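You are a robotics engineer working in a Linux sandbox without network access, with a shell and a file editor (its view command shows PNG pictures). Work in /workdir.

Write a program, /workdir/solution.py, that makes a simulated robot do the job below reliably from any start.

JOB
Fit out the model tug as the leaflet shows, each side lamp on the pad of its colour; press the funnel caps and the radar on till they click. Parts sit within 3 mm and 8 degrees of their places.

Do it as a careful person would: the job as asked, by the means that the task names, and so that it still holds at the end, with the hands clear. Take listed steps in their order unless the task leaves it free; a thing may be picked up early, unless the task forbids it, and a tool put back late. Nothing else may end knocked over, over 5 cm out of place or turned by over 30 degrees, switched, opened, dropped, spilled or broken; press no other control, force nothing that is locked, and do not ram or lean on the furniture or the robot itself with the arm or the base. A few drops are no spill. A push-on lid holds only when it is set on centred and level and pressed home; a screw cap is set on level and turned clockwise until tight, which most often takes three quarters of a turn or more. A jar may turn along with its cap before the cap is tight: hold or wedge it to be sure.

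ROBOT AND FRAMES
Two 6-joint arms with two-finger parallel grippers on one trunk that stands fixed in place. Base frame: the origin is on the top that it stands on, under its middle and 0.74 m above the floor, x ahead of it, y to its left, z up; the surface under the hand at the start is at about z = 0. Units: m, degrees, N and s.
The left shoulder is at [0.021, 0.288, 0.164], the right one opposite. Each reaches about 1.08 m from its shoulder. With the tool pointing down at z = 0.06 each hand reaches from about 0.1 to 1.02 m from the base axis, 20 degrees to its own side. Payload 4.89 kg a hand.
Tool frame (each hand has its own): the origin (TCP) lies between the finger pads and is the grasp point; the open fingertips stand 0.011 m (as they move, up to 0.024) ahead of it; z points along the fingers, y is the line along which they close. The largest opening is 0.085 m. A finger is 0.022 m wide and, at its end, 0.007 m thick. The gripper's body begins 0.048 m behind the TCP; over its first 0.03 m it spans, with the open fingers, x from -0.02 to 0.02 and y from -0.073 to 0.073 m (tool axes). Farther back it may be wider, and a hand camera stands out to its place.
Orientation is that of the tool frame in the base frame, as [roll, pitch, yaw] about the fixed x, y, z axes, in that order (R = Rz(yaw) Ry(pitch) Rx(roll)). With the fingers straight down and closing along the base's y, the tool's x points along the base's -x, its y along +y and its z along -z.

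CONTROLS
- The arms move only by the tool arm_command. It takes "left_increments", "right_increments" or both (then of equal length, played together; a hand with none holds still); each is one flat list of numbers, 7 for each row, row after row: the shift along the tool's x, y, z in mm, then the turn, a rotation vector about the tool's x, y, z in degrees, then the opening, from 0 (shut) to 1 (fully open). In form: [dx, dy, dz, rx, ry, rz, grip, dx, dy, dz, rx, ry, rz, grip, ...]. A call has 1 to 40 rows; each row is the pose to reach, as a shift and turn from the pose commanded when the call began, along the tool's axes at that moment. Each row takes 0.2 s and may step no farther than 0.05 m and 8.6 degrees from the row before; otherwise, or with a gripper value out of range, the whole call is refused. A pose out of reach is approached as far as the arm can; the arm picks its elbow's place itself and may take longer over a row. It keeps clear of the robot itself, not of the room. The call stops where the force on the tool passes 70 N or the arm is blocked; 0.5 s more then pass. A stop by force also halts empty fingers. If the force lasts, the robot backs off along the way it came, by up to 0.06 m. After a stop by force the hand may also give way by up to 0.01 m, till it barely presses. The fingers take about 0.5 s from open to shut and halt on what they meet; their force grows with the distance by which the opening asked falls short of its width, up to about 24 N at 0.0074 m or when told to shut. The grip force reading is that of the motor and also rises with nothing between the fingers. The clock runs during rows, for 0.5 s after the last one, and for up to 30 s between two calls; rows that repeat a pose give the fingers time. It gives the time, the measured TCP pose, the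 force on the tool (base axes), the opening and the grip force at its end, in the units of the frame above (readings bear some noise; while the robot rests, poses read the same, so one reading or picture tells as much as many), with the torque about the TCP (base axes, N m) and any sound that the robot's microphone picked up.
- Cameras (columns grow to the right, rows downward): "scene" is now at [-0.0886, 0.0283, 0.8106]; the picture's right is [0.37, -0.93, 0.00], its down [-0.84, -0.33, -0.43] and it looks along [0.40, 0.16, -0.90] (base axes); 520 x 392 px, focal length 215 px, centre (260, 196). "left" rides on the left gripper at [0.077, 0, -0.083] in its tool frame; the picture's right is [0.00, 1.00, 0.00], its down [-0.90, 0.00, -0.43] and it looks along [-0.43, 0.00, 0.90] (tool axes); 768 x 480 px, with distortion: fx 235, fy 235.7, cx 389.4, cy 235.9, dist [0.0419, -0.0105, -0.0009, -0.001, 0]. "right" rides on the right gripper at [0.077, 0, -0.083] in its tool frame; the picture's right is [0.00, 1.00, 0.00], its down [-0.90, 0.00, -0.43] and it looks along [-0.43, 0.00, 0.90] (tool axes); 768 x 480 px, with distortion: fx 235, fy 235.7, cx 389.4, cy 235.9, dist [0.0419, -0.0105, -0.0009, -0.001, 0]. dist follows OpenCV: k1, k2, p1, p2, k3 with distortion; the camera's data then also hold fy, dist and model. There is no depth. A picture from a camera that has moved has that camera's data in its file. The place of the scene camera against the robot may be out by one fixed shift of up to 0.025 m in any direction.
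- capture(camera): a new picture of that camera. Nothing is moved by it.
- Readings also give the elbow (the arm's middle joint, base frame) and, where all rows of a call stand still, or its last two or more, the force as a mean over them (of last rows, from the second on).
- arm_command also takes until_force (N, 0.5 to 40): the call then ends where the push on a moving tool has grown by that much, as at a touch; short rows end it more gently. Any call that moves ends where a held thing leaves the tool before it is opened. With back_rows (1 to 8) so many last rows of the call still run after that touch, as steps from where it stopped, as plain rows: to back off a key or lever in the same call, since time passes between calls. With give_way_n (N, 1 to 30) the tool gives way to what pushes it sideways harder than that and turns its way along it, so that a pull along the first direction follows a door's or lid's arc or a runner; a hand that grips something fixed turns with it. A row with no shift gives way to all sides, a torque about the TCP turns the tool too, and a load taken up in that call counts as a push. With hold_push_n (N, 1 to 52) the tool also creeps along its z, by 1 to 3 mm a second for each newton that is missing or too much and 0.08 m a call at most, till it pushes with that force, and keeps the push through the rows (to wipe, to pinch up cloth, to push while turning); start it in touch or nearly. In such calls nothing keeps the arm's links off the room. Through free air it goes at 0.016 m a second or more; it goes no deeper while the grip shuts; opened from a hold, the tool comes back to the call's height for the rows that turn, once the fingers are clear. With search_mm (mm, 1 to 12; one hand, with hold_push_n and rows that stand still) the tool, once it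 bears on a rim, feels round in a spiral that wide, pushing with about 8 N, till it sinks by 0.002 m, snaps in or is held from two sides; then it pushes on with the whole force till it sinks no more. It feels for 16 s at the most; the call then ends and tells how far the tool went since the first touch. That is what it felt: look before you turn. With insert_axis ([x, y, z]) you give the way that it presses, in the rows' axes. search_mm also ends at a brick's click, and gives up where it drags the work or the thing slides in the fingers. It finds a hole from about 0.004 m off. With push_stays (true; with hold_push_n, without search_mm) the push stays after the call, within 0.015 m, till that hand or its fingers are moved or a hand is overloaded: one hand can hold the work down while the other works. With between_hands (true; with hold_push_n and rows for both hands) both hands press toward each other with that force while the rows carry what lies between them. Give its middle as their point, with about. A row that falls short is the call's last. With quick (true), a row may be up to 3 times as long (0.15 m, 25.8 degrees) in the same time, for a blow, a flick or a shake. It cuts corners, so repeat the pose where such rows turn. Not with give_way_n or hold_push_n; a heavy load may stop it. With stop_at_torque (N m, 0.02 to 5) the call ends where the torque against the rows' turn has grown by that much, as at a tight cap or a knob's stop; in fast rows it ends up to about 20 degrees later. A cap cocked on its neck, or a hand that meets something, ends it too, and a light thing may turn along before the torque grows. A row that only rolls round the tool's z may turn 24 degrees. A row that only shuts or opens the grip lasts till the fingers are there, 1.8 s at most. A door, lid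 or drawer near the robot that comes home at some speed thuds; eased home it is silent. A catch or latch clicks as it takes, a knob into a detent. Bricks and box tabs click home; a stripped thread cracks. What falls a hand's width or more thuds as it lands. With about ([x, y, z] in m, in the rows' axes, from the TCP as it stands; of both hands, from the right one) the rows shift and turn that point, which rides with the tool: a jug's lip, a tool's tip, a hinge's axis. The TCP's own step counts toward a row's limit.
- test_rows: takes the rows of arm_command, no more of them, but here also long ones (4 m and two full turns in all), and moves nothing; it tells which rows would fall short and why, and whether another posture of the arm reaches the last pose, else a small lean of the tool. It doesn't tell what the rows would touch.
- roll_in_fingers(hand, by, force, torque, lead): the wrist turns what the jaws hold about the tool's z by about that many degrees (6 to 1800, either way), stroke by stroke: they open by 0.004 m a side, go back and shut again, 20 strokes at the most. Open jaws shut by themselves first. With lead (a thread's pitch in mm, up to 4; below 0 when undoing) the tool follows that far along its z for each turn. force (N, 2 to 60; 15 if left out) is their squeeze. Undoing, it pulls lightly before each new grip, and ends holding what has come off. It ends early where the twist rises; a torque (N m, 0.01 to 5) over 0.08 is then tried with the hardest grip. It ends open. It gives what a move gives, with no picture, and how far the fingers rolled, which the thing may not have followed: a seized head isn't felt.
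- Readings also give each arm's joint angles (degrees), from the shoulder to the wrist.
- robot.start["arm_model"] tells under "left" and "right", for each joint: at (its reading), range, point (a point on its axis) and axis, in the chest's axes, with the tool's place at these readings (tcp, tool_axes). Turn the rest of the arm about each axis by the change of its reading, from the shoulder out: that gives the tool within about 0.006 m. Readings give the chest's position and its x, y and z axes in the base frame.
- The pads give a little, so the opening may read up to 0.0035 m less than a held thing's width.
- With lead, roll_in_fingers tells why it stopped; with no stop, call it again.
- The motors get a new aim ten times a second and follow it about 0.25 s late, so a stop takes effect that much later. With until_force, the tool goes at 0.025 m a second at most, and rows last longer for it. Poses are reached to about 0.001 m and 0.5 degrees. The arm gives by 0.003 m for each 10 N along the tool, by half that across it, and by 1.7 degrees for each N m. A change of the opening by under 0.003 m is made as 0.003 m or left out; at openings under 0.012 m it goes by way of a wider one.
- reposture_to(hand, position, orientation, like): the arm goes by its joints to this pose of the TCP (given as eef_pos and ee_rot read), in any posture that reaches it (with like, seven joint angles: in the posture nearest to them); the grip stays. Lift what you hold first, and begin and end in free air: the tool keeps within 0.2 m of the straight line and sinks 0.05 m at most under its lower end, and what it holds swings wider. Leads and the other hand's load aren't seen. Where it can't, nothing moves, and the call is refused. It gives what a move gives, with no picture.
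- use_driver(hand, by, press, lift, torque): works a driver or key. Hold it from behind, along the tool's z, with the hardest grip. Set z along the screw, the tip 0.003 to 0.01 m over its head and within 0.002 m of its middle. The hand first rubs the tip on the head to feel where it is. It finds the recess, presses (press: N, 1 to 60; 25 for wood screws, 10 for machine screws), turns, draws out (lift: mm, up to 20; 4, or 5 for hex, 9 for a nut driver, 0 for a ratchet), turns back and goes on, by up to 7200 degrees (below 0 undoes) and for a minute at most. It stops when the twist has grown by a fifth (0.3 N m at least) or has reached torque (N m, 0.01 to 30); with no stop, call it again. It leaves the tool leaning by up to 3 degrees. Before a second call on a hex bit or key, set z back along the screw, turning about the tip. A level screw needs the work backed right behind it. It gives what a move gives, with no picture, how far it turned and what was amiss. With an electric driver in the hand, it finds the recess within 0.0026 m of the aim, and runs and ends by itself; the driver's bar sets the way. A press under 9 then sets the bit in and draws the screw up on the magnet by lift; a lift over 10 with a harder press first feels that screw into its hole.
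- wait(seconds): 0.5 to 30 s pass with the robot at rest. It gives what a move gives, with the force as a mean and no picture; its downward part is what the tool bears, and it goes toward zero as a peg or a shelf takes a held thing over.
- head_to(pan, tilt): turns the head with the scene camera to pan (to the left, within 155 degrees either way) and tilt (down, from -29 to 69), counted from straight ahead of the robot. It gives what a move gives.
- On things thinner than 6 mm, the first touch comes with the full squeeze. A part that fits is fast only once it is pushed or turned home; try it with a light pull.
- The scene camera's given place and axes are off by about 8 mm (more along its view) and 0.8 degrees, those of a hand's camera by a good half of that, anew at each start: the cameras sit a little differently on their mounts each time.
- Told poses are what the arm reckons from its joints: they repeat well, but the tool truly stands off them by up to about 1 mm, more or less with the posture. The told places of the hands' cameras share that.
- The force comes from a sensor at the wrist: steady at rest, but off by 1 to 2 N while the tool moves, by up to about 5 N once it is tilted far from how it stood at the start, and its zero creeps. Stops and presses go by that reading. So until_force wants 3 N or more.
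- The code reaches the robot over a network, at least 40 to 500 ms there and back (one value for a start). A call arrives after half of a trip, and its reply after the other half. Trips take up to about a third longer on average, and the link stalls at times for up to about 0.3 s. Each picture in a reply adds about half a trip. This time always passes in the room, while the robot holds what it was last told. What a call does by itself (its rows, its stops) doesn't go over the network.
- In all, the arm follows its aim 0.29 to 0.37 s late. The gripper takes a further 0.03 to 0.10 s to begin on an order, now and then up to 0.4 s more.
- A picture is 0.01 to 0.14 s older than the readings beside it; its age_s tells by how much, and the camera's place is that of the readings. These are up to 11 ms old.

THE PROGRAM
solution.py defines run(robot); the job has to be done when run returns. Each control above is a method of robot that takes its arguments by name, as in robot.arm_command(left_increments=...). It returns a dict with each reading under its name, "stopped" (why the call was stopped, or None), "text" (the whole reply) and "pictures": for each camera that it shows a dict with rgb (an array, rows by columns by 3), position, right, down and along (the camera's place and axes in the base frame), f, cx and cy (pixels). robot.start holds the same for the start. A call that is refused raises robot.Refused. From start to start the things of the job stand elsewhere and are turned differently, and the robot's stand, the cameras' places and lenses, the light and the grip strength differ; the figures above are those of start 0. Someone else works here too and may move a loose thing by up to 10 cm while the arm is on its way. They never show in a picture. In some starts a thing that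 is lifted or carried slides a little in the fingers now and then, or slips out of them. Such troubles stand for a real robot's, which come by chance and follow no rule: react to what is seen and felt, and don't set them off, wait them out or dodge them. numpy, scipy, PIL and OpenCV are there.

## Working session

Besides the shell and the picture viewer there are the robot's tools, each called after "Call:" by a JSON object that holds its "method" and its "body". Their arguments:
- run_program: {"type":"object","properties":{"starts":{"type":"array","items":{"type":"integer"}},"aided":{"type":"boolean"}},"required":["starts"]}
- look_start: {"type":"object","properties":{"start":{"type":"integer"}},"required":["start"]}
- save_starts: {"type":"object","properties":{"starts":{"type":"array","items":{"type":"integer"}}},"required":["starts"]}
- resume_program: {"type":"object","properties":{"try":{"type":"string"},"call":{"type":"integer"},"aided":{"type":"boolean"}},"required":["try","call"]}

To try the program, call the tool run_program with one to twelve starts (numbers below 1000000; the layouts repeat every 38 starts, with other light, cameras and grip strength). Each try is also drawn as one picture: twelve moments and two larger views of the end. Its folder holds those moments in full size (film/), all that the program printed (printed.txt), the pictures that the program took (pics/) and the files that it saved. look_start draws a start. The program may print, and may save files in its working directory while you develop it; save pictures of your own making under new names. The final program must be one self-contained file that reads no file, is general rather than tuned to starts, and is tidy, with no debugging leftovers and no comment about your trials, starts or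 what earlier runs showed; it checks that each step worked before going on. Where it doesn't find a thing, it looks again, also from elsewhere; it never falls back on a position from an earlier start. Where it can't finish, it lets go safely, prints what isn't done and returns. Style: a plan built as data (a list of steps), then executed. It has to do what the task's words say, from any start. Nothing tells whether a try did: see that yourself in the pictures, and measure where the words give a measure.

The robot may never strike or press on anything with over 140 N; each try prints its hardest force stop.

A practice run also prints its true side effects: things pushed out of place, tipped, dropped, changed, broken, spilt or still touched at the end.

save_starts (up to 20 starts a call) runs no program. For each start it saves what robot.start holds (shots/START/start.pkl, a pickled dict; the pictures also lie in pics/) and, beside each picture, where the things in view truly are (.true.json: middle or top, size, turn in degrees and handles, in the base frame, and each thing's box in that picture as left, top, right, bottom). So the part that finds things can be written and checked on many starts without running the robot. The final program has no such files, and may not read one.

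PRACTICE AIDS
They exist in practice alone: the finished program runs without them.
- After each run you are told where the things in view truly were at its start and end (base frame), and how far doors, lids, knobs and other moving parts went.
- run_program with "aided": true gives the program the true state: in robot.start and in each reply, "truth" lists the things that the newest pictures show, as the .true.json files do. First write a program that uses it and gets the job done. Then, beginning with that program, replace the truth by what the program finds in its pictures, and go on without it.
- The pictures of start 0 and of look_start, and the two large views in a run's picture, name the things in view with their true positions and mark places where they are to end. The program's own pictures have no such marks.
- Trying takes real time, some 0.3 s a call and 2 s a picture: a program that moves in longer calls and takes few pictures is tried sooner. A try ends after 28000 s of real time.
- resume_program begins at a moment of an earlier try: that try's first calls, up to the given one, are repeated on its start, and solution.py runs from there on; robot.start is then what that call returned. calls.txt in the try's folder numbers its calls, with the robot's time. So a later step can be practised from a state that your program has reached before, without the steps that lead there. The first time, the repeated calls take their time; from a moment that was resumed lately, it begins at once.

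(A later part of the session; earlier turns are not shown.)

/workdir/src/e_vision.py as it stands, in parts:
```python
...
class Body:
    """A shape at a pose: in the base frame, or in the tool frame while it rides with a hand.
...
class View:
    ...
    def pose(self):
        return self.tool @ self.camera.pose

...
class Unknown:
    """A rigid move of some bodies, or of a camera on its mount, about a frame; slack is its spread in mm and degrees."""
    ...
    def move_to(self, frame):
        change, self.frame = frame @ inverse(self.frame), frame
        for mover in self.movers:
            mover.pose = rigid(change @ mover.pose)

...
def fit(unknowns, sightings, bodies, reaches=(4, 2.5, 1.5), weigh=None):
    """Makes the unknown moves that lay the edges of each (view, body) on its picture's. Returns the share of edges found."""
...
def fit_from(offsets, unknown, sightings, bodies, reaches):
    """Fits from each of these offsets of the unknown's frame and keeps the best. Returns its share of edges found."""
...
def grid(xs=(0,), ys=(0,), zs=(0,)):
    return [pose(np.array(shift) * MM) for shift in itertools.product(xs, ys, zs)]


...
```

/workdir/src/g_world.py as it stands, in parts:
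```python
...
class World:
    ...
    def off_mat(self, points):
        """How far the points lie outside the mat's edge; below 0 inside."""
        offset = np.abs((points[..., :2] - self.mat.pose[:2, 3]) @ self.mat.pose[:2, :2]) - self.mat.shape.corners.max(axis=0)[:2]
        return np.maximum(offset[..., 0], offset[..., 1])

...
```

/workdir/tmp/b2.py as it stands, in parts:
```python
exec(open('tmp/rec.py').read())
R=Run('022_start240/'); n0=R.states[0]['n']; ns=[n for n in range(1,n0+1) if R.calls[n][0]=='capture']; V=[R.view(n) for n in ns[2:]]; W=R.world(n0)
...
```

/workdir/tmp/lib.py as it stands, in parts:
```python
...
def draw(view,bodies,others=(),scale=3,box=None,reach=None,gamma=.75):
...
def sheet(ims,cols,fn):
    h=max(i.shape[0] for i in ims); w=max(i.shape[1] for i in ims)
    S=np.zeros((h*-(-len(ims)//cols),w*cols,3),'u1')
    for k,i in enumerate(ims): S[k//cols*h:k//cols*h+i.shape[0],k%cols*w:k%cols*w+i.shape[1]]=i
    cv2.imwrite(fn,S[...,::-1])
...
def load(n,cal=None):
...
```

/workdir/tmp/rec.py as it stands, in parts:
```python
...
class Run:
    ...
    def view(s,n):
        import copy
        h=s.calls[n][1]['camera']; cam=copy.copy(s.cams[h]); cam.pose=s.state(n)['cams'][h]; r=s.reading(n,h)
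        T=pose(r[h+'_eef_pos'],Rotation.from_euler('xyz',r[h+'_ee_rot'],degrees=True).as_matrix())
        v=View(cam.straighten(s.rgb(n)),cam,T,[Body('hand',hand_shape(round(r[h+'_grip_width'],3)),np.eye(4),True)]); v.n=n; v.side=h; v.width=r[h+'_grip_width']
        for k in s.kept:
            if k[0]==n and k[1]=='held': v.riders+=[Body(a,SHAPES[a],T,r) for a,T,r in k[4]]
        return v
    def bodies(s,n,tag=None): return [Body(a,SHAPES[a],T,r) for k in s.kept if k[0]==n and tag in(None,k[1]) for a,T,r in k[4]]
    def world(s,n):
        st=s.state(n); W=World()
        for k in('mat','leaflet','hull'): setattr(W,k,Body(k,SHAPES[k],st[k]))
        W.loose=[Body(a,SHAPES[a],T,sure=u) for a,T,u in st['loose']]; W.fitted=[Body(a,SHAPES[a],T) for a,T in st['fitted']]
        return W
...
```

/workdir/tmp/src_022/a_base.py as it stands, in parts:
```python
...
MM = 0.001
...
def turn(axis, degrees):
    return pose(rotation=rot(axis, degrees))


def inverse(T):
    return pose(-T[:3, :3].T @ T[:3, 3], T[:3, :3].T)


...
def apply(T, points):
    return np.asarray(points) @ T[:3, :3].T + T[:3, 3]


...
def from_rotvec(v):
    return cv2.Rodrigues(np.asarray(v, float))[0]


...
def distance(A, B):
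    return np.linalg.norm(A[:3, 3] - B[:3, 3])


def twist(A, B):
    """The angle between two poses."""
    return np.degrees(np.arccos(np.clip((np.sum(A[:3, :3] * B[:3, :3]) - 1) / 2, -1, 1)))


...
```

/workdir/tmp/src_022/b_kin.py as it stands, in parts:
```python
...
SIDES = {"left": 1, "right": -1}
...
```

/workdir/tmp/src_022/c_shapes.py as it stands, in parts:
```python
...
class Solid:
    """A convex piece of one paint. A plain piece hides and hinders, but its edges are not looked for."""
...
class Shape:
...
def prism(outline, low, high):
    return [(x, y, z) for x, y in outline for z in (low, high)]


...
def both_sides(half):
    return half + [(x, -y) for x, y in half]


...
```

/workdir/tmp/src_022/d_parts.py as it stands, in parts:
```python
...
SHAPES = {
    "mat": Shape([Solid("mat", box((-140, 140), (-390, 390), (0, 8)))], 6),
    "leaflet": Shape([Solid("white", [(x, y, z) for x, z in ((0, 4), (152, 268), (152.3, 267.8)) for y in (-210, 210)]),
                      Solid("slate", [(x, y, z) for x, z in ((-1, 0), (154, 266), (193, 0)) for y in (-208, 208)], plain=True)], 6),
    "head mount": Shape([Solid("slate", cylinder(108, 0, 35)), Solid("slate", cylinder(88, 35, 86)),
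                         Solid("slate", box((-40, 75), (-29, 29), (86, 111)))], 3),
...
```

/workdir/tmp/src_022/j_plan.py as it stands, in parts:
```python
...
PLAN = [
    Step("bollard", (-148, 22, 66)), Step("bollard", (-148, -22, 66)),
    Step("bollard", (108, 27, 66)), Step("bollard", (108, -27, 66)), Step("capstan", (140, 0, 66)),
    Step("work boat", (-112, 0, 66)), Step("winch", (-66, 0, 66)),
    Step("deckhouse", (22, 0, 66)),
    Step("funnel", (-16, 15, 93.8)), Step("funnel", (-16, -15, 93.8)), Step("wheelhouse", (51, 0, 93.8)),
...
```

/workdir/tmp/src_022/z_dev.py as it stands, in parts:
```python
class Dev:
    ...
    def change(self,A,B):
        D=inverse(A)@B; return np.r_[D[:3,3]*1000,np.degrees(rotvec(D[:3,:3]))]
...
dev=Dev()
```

View /workdir/tmp/o.png

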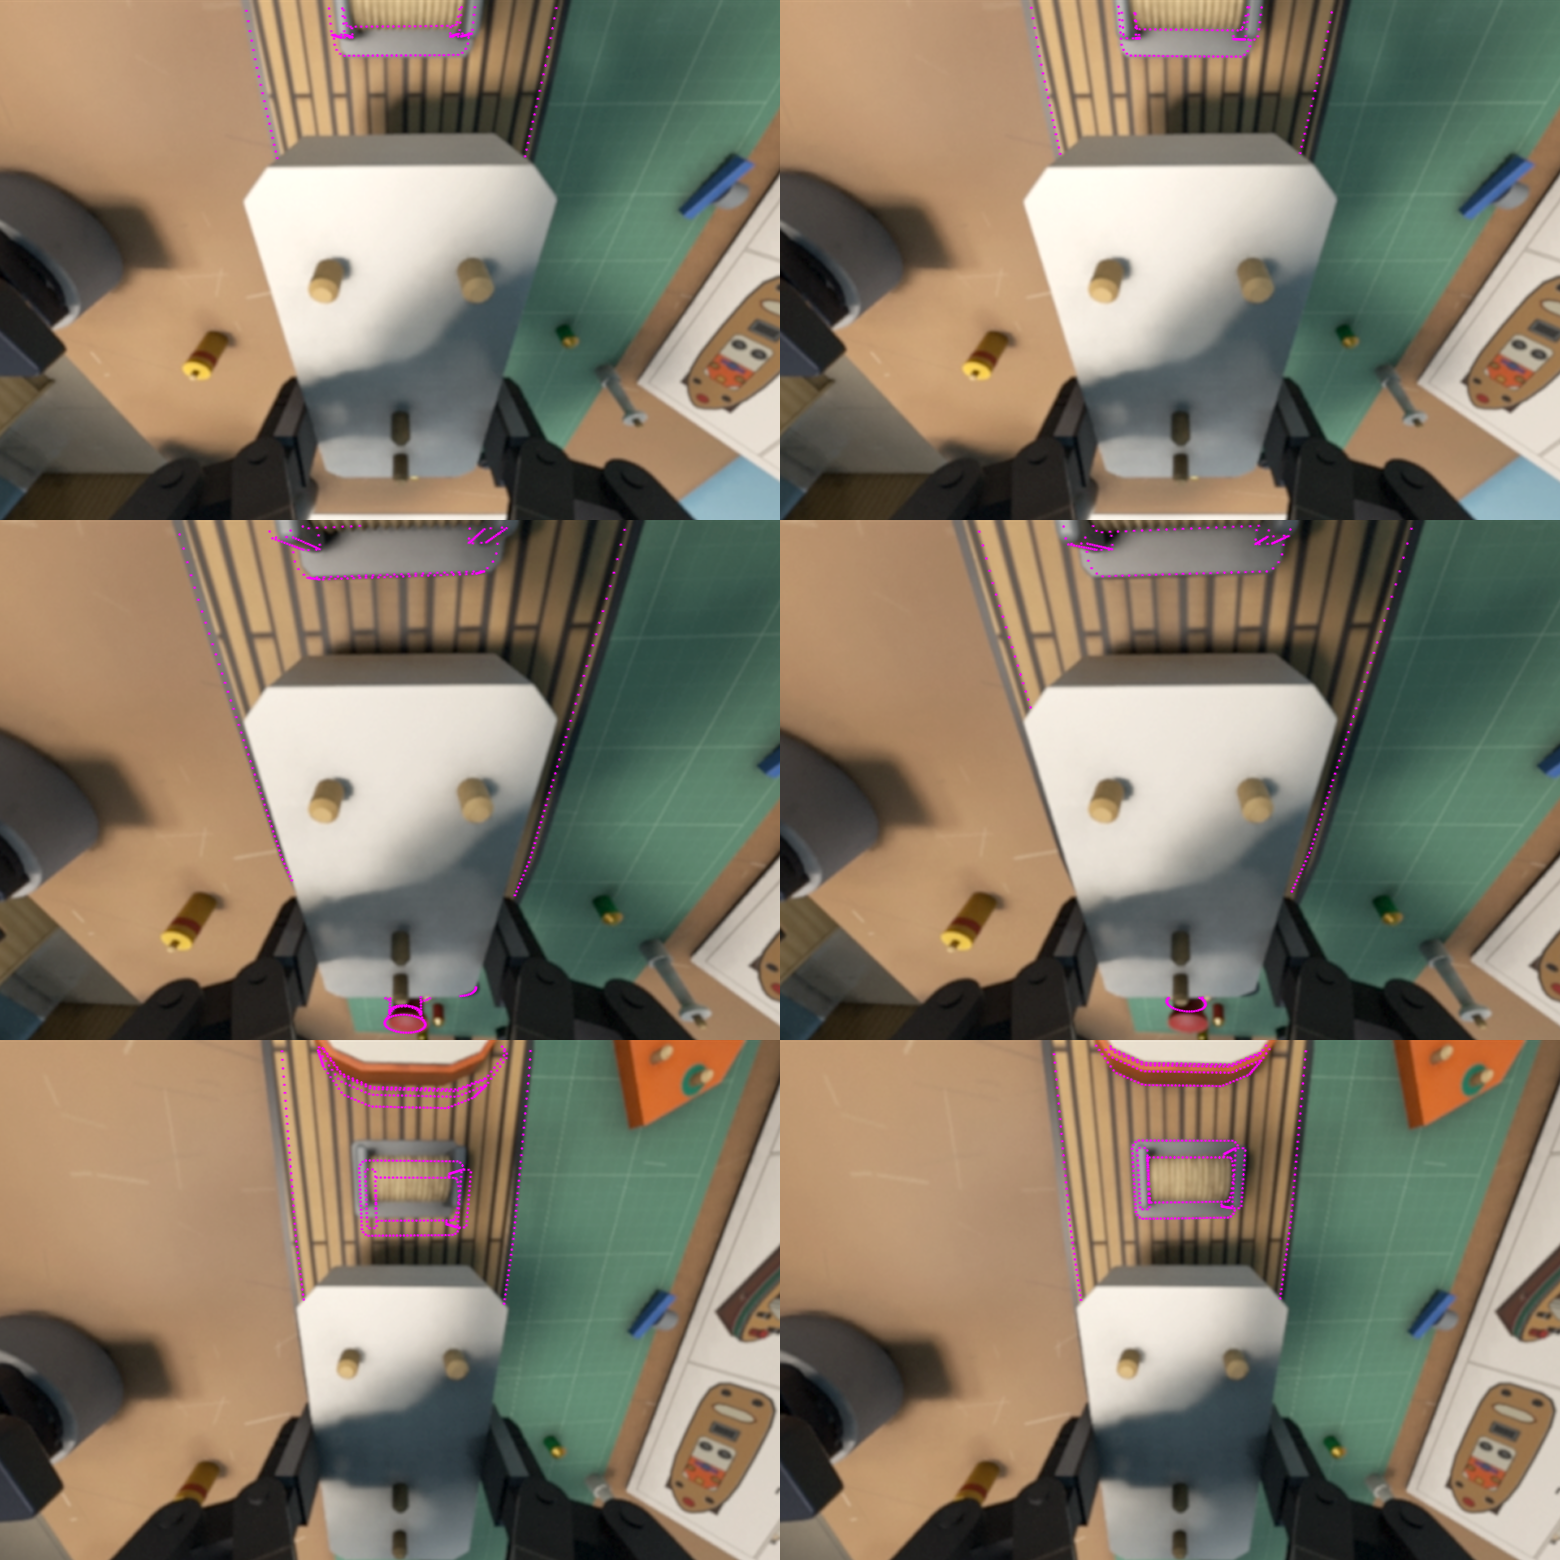

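```bash
cd /workdir && for f in runs/02[0-3]*/log.txt; do awk -v r=${f:5:12} '/STEP/{st=$5} /HULL refit/{a=$5; getline; print r,st,a,"->",$0; getline; if($0~/sits|lined/) {print "      ",substr($0,1,90)}}' $f; done | grep -v "^   " | cut -c1-130
```

```text
020_start133 deckhouse 0.19 -> 209 379s hull 0.19 [0.1 -0.4 -0.2 -0.5 0.0 -0.2]
020_start133 cpu 0.10 -> 1035 2177s hull 0.19 [-0.1 -2.1 0.3 0.1 -0.3 -1.0]
020_start138 winch 0.18 -> 209 423s hull 0.18 [-0.4 -0.0 0.1 -0.1 0.1 0.0]
020_start143 deckhouse 0.15 -> 244 509s hull 0.15 [-1.4 0.1 0.1 0.2 0.5 0.1]
020_start148 bollard 0.13 -> 88 172s hull 0.28 [0.3 -1.8 0.0 -0.0 -0.2 -0.1]
020_start148 work 0.17 -> 208 394s hull 0.18 [-0.3 0.9 1.1 0.3 0.1 0.4]
020_start149 winch 0.18 -> 203 431s hull 0.18 [-0.4 0.1 -0.7 0.2 0.2 -0.0]
020_start150 winch 0.18 -> 226 454s hull 0.18 [-0.3 -0.2 0.3 -0.0 -0.0 0.0]
021_start212 funnel 0.19 -> 375 700s hull 0.19 [0.2 0.0 0.1 -0.1 0.0 -0.0]
021_start212 searchlight 0.17 -> 479 907s hull 0.17 [-0.0 1.2 -0.5 0.6 0.1 -0.6]
021_start218 deckhouse 0.13 -> 287 591s hull 0.29 [1.4 1.7 0.5 0.2 -1.1 -0.1]
021_start220 bollard 0.17 -> 105 211s hull 0.18 [-0.3 -1.9 0.1 -1.4 0.1 -0.1]
021_start220 bollard 0.16 -> 113 224s hull 0.16 [0.1 0.4 0.4 -0.1 -0.2 0.1]
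021_start220 roof 0.14 -> 456 919s hull 0.15 [-0.3 0.3 -2.3 0.2 0.4 0.1]
021_start222 winch 0.18 -> 283 545s hull 0.16 [-1.4 -1.1 -3.1 -0.1 1.3 -0.3]
022_start232 capstan 0.16 -> 191 420s hull 0.18 [1.2 1.4 -1.6 1.2 -0.9 -0.2]
022_start232 roof 0.16 -> 425 928s hull 0.16 [-0.3 0.0 -0.2 0.0 0.0 0.2]
022_start232 cpu 0.15 -> 587 1266s hull 0.19 [-1.0 0.7 0.2 -0.3 0.8 -0.4]
022_start240 funnel 0.17 -> 379 727s hull 0.17 [0.2 0.1 0.2 0.0 -0.1 0.0]
022_start249 deckhouse 0.15 -> 201 431s hull 0.16 [-0.4 0.6 0.8 0.4 0.2 0.4]
023_start267 cpu 0.17 -> 535 999s hull 0.17 [0.4 0.5 -1.1 0.1 -0.0 0.2]
023_start267 cpu 0.15 -> 537 1005s hull 0.14 [-0.2 0.2 0.2 0.2 0.1 0.0]
023_start268 bollard 0.17 -> 57 128s hull 0.25 [0.2 1.1 1.1 -0.3 -0.4 0.5]
023_start268 deckhouse 0.11 -> 208 418s hull 0.21 [-2.2 -3.0 -6.0 -2.8 1.8 -0.9]
023_start268 deckhouse 0.10 -> 210 422s hull 0.17 [-1.1 7.2 0.7 4.8 0.4 0.6]
023_start268 deckhouse 0.14 -> 216 430s hull 0.19 [-4.4 1.0 0.8 4.3 -1.9 0.5]
023_start268 deckhouse 0.13 -> 223 447s hull 0.16 [-1.5 -6.0 0.2 -0.9 1.0 -0.5]
023_start268 deckhouse 0.12 -> 252 512s hull 0.20 [0.7 -0.5 3.0 -5.3 -0.1 0.8]
023_start270 roof 0.12 -> 469 1069s hull 0.12 [-0.2 0.1 0.1 0.2 0.1 0.4]
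023_start270 mast 0.15 -> 541 1225s hull 0.15 [0.6 -1.0 -1.1 -0.3 0.3 -0.2]
023_start274 winch 0.16 -> 227 440s hull 0.16 [-0.2 -0.3 -0.4 0.1 0.2 -0.0]
023_start275 funnel 0.18 -> 270 549s hull 0.18 [-0.2 -0.3 0.1 -0.2 0.2 -0.0]
```

```bash
cd /workdir && export OMP_NUM_THREADS=1 && cat > tmp/h.py <<'E'
exec(open('tmp/rec.py').read())
R=Run('023_start268/'); ims=[]
for n in (208,210):
    v=R.view(n); W=R.world(n); B=[W.hull,*W.fitted]; b0=W.hull.pose
    focus=apply(W.hull.pose,(.022,0,.066))
    def refit(reaches=(4,2.5,1.5)): return fit([Unknown(B, pose(focus, W.hull.pose[:3, :3]), (2, 2, 1, 0.5, 0.5, 1.5))], [(v,b) for b in B], W.bodies, reaches,lambda body, points: 0.2 + 1 / (1 + np.sum((apply(body.pose, points) - focus) ** 2, axis=1) / 0.04 ** 2))
    print(refit(),dev.change(b0,W.hull.pose))
    ims.append(draw(v,B,box=(204,0,574,150),scale=4,reach=1.5,gamma=1))
    for y in (-3,-2,-1,0,1,2,3):
        Unknown(B,W.hull.pose,(1,)*6).move_to(b0@pose((0,y*MM,0))); s=fit([Unknown(B,W.hull.pose,(2,2,.02,.01,.01,1.5))],[(v,b) for b in B],W.bodies,(3,2,1.5)); c=dev.change(b0,W.hull.pose); print(y,round(s,2),c,round(refit((2.5,1.5)),2),dev.change(b0,W.hull.pose))
sheet(ims,1,'tmp/o.png')
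E
python3 tmp/h.py
```

```text
0.11722975495879645 [ 0.64  0.59 -1.13  0.2  -0.29 -0.61]
-3 0.09 [ 0.09 -3.71  0.    0.    0.   -0.95] 0.12 [-0.22 -2.8   0.95  0.32  0.24 -0.95]
-2 0.17 [ 0.09 -2.35 -0.    0.   -0.   -0.85] 0.18 [ 0.29 -2.09 -0.37  0.14 -0.14 -0.86]
-1 0.17 [ 0.09 -2.31 -0.    0.   -0.   -0.84] 0.18 [ 0.3  -2.08 -0.35  0.13 -0.14 -0.86]
0 0.13 [ 0.17 -0.57 -0.   -0.   -0.   -1.06] 0.13 [ 0.21 -0.78  0.04 -0.03 -0.01 -1.24]
1 0.2 [ 0.09  1.52 -0.   -0.   -0.   -0.25] 0.21 [ 0.27  1.28 -0.23 -0.01 -0.08 -0.58]
2 0.19 [ 0.14  1.35 -0.    0.   -0.   -0.5 ] 0.21 [ 0.28  1.2  -0.29  0.   -0.07 -0.68]
3 0.11 [ 0.06  3.48 -0.    0.   -0.    0.36] 0.12 [ 0.11  3.39 -0.25  0.04 -0.03  0.24]
0.16208110900322087 [-1.24 -0.06  1.56 -0.44  0.71 -0.16]
-3 0.1 [-0.41 -2.12  0.    0.    0.    0.19] 0.13 [-0.51 -1.92 -0.39  0.09 -0.02  0.05]
-2 0.12 [-0.46 -2.16 -0.    0.    0.    0.06] 0.14 [-0.34 -1.7  -0.79  0.13 -0.17 -0.03]
-1 0.09 [-0.26 -0.7  -0.   -0.    0.    0.21] 0.13 [-0.85 -0.46  0.52 -0.08  0.34  0.  ]
0 0.08 [-0.42 -0.51  0.   -0.    0.    0.32] 0.14 [-0.85 -0.5   0.53 -0.17  0.34  0.02]
1 0.18 [-0.42  1.37 -0.   -0.    0.    0.17] 0.21 [-0.32  1.75 -0.41  0.26 -0.12  0.13]
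2 0.11 [-0.17  1.48 -0.01 -0.    0.    0.05] 0.21 [-0.29  1.67 -0.41  0.14 -0.11  0.12]
3 0.14 [-0.46  2.8  -0.    0.    0.   -0.38] 0.17 [-0.55  3.08  0.07  0.19  0.06 -0.39]
```

View /workdir/tmp/o.png

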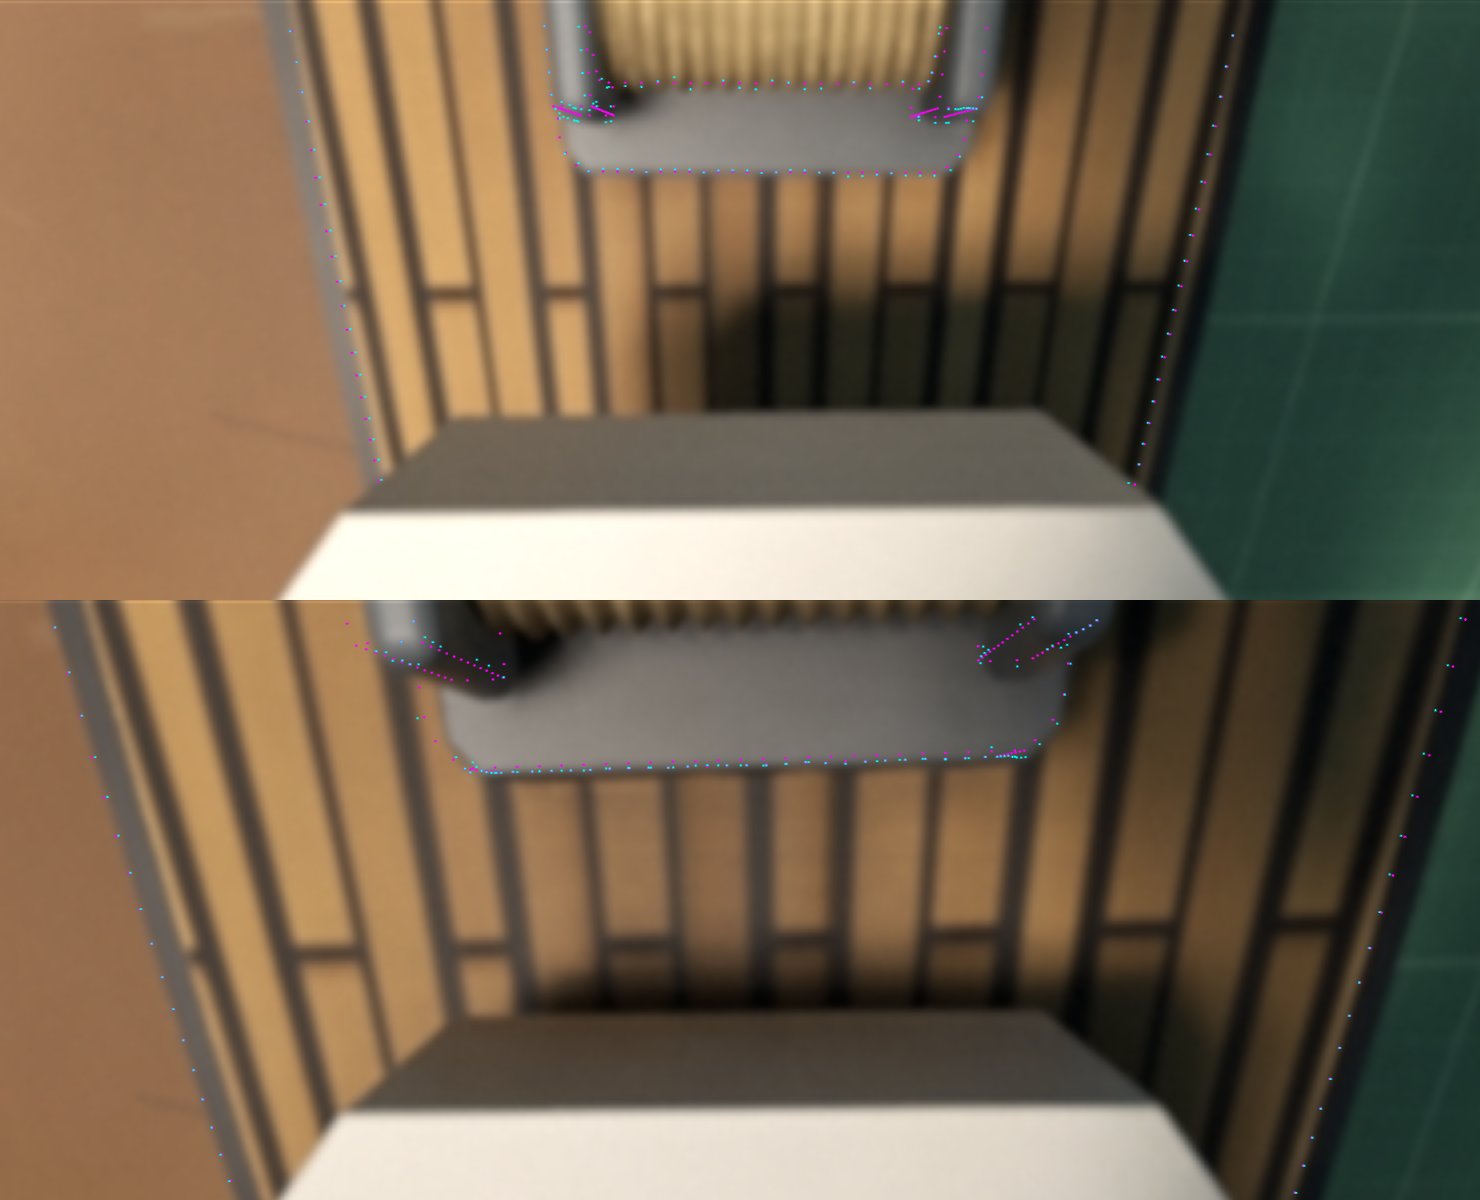

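```bash
cd /workdir && export OMP_NUM_THREADS=1 && cat > tmp/htrack.py <<'E'
exec(open('tmp/rec.py').read())
def hull_rim(k=(1.024,1.058),z=65.7):
    deck = np.array(both_sides([(-167.5, 21.5), (-160.7, 34.5), (-143.3, 44.7), (-115, 48), (-50, 51.5), (40, 51.5),(82.5, 47.5), (115, 40.2), (143.8, 26.2), (160.6, 12.5), (167.5, 3)]))
    s=SHAPES['hull']; return Shape(s.solids+[Solid('slate',prism(deck*k,z-.3,z+.01))],2.5)
RIM=hull_rim()
def events(R):
    out=[]
    for k in R.kept:
        if k[1]=='hull' and R.calls[k[0]][0]=='capture' and (k[0]>R.states[0]['n']):
            num=max(s for s in R.states if R.states[s]['n']<k[0])
            if num<len(PLAN): out.append((k[0],R.calls[k[0]][1]['camera'],k[4],np.array(PLAN[num].seat)*MM,num))
    return out
def old(B,others,v,focus,mark):
    hull=B[0]; S=[(v,b) for b in B]
    def refit(r=(4,2.5,1.5)): return fit([Unknown(B, pose(focus, hull.pose[:3, :3]), (2, 2, 1, 0.5, 0.5, 1.5))], S, others, r,lambda body, points: 0.2 + 1 / (1 + np.sum((apply(body.pose, points) - focus) ** 2, axis=1) / 0.04 ** 2))
    s=refit()
    if s<.7*mark:
        fit_from([T @ turn("x", roll) for T in grid((0, -6, 6), (0, -5, 5)) for roll in (0, -4, 4)], Unknown(B, hull.pose, (4, 4, 2, 3, 1.5, 3)), S, others, (6, 4, 2.5)); s=refit()
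    return s
def new(B,others,v,focus,mark,pen=.05):
    hull=B[0]; S=[(v,b) for b in B]; start=pose(focus,hull.pose[:3,:3]); U=Unknown(B,start,(2,2,.05,.02,.02,1)); opts=[]
    for off in grid(ys=(0,-1.6,1.6)):
        U.start=start@off; U.move_to(U.start); fit([U],S,others,(3.5,2))
        U2=Unknown(B,U.frame,(2, 2, 1, 0.5, 0.5, 1.5)); s=fit([U2],S,others,(2.5,1.5),lambda body, points: 0.2 + 1 / (1 + np.sum((apply(body.pose, points) - focus) ** 2, axis=1) / 0.04 ** 2)); U.frame=U2.frame
        opts.append((s*(1-pen*distance(start,U.frame)/MM),s,U.frame))
    _,s,F=max(opts,key=lambda o:o[0]); U.move_to(F); return s
rng=np.random.default_rng(1); res={}
for d in sys.argv[2:]:
    R=Run(d+'/'); E=events(R); refs={}
    for h in SIDES:
        P=[e[2][0][1] for e in E if e[1]==h]
        if len(P)>3:
            D=np.median([dev.change(P[0],p) for p in P],axis=0); refs[h]=P[0]@pose(D[:3]*MM,from_rotvec(np.radians(D[3:])))
    for n,h,bs,seat,num in [e for e in E if e[1] in refs][::2]:
        v=R.view(n); W=R.world(n); ref=refs[h]; a=rng.uniform(0,6.28)
        for dist in (0,1.5):
            for name,f,shape in (('old',old,SHAPES['hull']),('new',new,SHAPES['hull']),('oldrim',old,RIM),('newrim',new,RIM)):
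                prior=ref@pose(np.array([np.cos(a)*.7,np.sign(np.sin(a)),0])*dist*MM); C=prior@inverse(bs[0][1])
                B=[Body(k,shape if k=='hull' else SHAPES[k],C@T) for k,T,_ in bs]; t=time.process_time()
                s=f(B,B+[W.mount,W.leaflet],v,apply(prior,seat),.23)
                e=(apply(inverse(ref)@B[0].pose,seat)-seat)*1000
                res.setdefault((name,dist),[]).append((int(d[-3:]),n,num,*e,twist(ref,B[0].pose),s,time.process_time()-t))
    pickle.dump(res,open(f'tmp/ht{sys.argv[1]}.pkl','wb'))
E
cat > tmp/htsum.py <<'E'
import pickle,numpy as np,glob
np.set_printoptions(precision=2,suppress=True,linewidth=200)
R={}
for f in glob.glob('/workdir/tmp/ht?.pkl'):
    for k,v in pickle.load(open(f,'rb')).items(): R.setdefault(k,[]).extend(v)
for k,v in R.items():
    v=np.array(v); e=np.hypot(v[:,3],v[:,4]); print(k,len(v),'xy',np.percentile(e,[50,90,97,99,100]),'>1.2:',(e>1.2).sum(),'z',np.percentile(abs(v[:,5]),[50,97,100]),'ang',np.percentile(v[:,6],[50,97,100]),'share',np.percentile(v[:,7],[0,3,50]),'t %.2f'%v[:,8].mean())
E
(timeout 570 python3 tmp/htrack.py a 023_start267 023_start270 023_start274 023_start275 022_start232 022_start240 &  timeout 570 python3 tmp/htrack.py b 021_start218 021_start220 021_start222 022_start249 021_start212 023_start272; wait); python3 tmp/htsum.py
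```

```text
('old', 0) 350 xy [0.29 0.52 0.73 0.96 1.1 ] >1.2: 0 z [0.17 0.71 1.4 ] ang [0.18 0.44 0.83] share [0.12 0.17 0.25] t 0.15
('new', 0) 350 xy [0.29 0.53 0.73 0.95 1.09] >1.2: 0 z [0.17 0.67 1.14] ang [0.17 0.43 0.65] share [0.12 0.17 0.25] t 0.39
('oldrim', 0) 350 xy [0.28 0.53 0.75 0.98 1.14] >1.2: 0 z [0.19 0.74 1.16] ang [0.19 0.48 1.53] share [0.14 0.16 0.24] t 0.17
('newrim', 0) 350 xy [0.28 0.55 0.74 0.96 1.16] >1.2: 0 z [0.19 0.67 0.92] ang [0.18 0.46 0.69] share [0.14 0.16 0.24] t 0.42
('old', 1.5) 350 xy [0.3  0.59 0.97 1.45 5.84] >1.2: 5 z [0.21 1.07 3.19] ang [0.22 0.97 1.91] share [0.13 0.17 0.24] t 0.33
('new', 1.5) 350 xy [0.29 0.53 0.72 0.93 1.11] >1.2: 0 z [0.17 0.68 1.19] ang [0.17 0.43 0.63] share [0.12 0.18 0.25] t 0.39
('oldrim', 1.5) 350 xy [0.29 0.55 0.8  1.04 1.29] >1.2: 2 z [0.19 0.81 1.52] ang [0.2  0.63 2.38] share [0.12 0.16 0.23] t 0.27
('newrim', 1.5) 350 xy [0.28 0.55 0.75 0.96 1.17] >1.2: 0 z [0.19 0.66 0.95] ang [0.18 0.45 0.64] share [0.14 0.16 0.24] t 0.42
```

```bash
cd /workdir && export OMP_NUM_THREADS=1 && cat > tmp/c.py <<'E'
exec(open('tmp/rec.py').read())
ims=[]
for r,n in (('023_start277/',453),('023_start270/',109)):
    R=Run(r)
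    for k in (n-1,n,n+1):
        c=R.calls[k]; print(k,c[0],{a:(b if not isinstance(b,list) else (len(b)//7,np.round(b[-7:],1))) for a,b in c[1].items()},c[2].get('stopped'),c[2]['right_eef_pos'],c[2]['right_ee_rot'],c[2]['right_contact_force'],c[2]['right_grip_width'])
    k=[k for k in R.kept if k[1]=='confirm' and k[0]<n][-1]; v=R.view(k[0]); W=R.world(n); print(k[4][0][1][:3,3], W.off_mat(k[4][0][1][:3,3]))
    ims.append(draw(v,R.bodies(k[0])+[W.mat],box=(234,100,534,340),scale=2.5))
sheet(ims,2,'tmp/o.png')
E
python3 tmp/c.py; grep -h "FIND HULL" runs/*/log.txt
```

```text
452 arm_command {'right_increments': (11, array([-0.1, -0.1, 51. ,  0. , -0. ,  0. ,  0.4])), 'until_force': 6} None [0.4365, -0.1045, 0.0324] [179.9, -0.1, 178.9] [1.0, 0.0, -0.5] 0.0311
453 arm_command {'right_increments': (3, array([0. , 0. , 4. , 0. , 0. , 0. , 0.4])), 'until_force': 6} stopped in row 3 (right hand): the force on the tool changed by as much as was asked; the commanded pose now lies on the row's line, as far along as the tool got [0.4365, -0.1043, 0.0316] [179.9, -0.1, 178.9] [1.1, -0.3, 0.4] 0.0311
454 arm_command {'right_increments': (6, array([ -0.2,  -0.8, -51.9,   0.1,  -0.1,  -0.1,   0.4]))} None [0.4364, -0.1052, 0.084] [179.8, -0.1, 178.9] [1.1, 0.2, -0.8] 0.0311
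[ 0.44 -0.11  0.  ] 0.01202747401220916
108 arm_command {'right_increments': (11, array([ 0.1,  0.1, 50.9,  0.1, -0.4,  0.4,  0.4])), 'until_force': 6} None [0.486, -0.2966, 0.0315] [-179.9, 0.2, 179.9] [-0.6, 0.0, 2.3] 0.034
109 arm_command {'right_increments': (3, array([0. , 0. , 4. , 0. , 0. , 0. , 0.4])), 'until_force': 6} stopped in row 3 (right hand): the force on the tool changed by as much as was asked; the commanded pose now lies on the row's line, as far along as the tool got [0.4861, -0.2967, 0.031] [-179.9, 0.3, 179.9] [0.6, 0.6, -0.6] 0.034
110 arm_command {'right_increments': (6, array([ -0.4,   0. , -49.8,   0. ,  -0.1,   0.3,   0.4]))} None [0.486, -0.2965, 0.0813] [-179.9, 0.4, 179.4] [0.4, 0.2, -0.3] 0.034
[ 0.48 -0.3   0.01] 0.0016161501858187322
```

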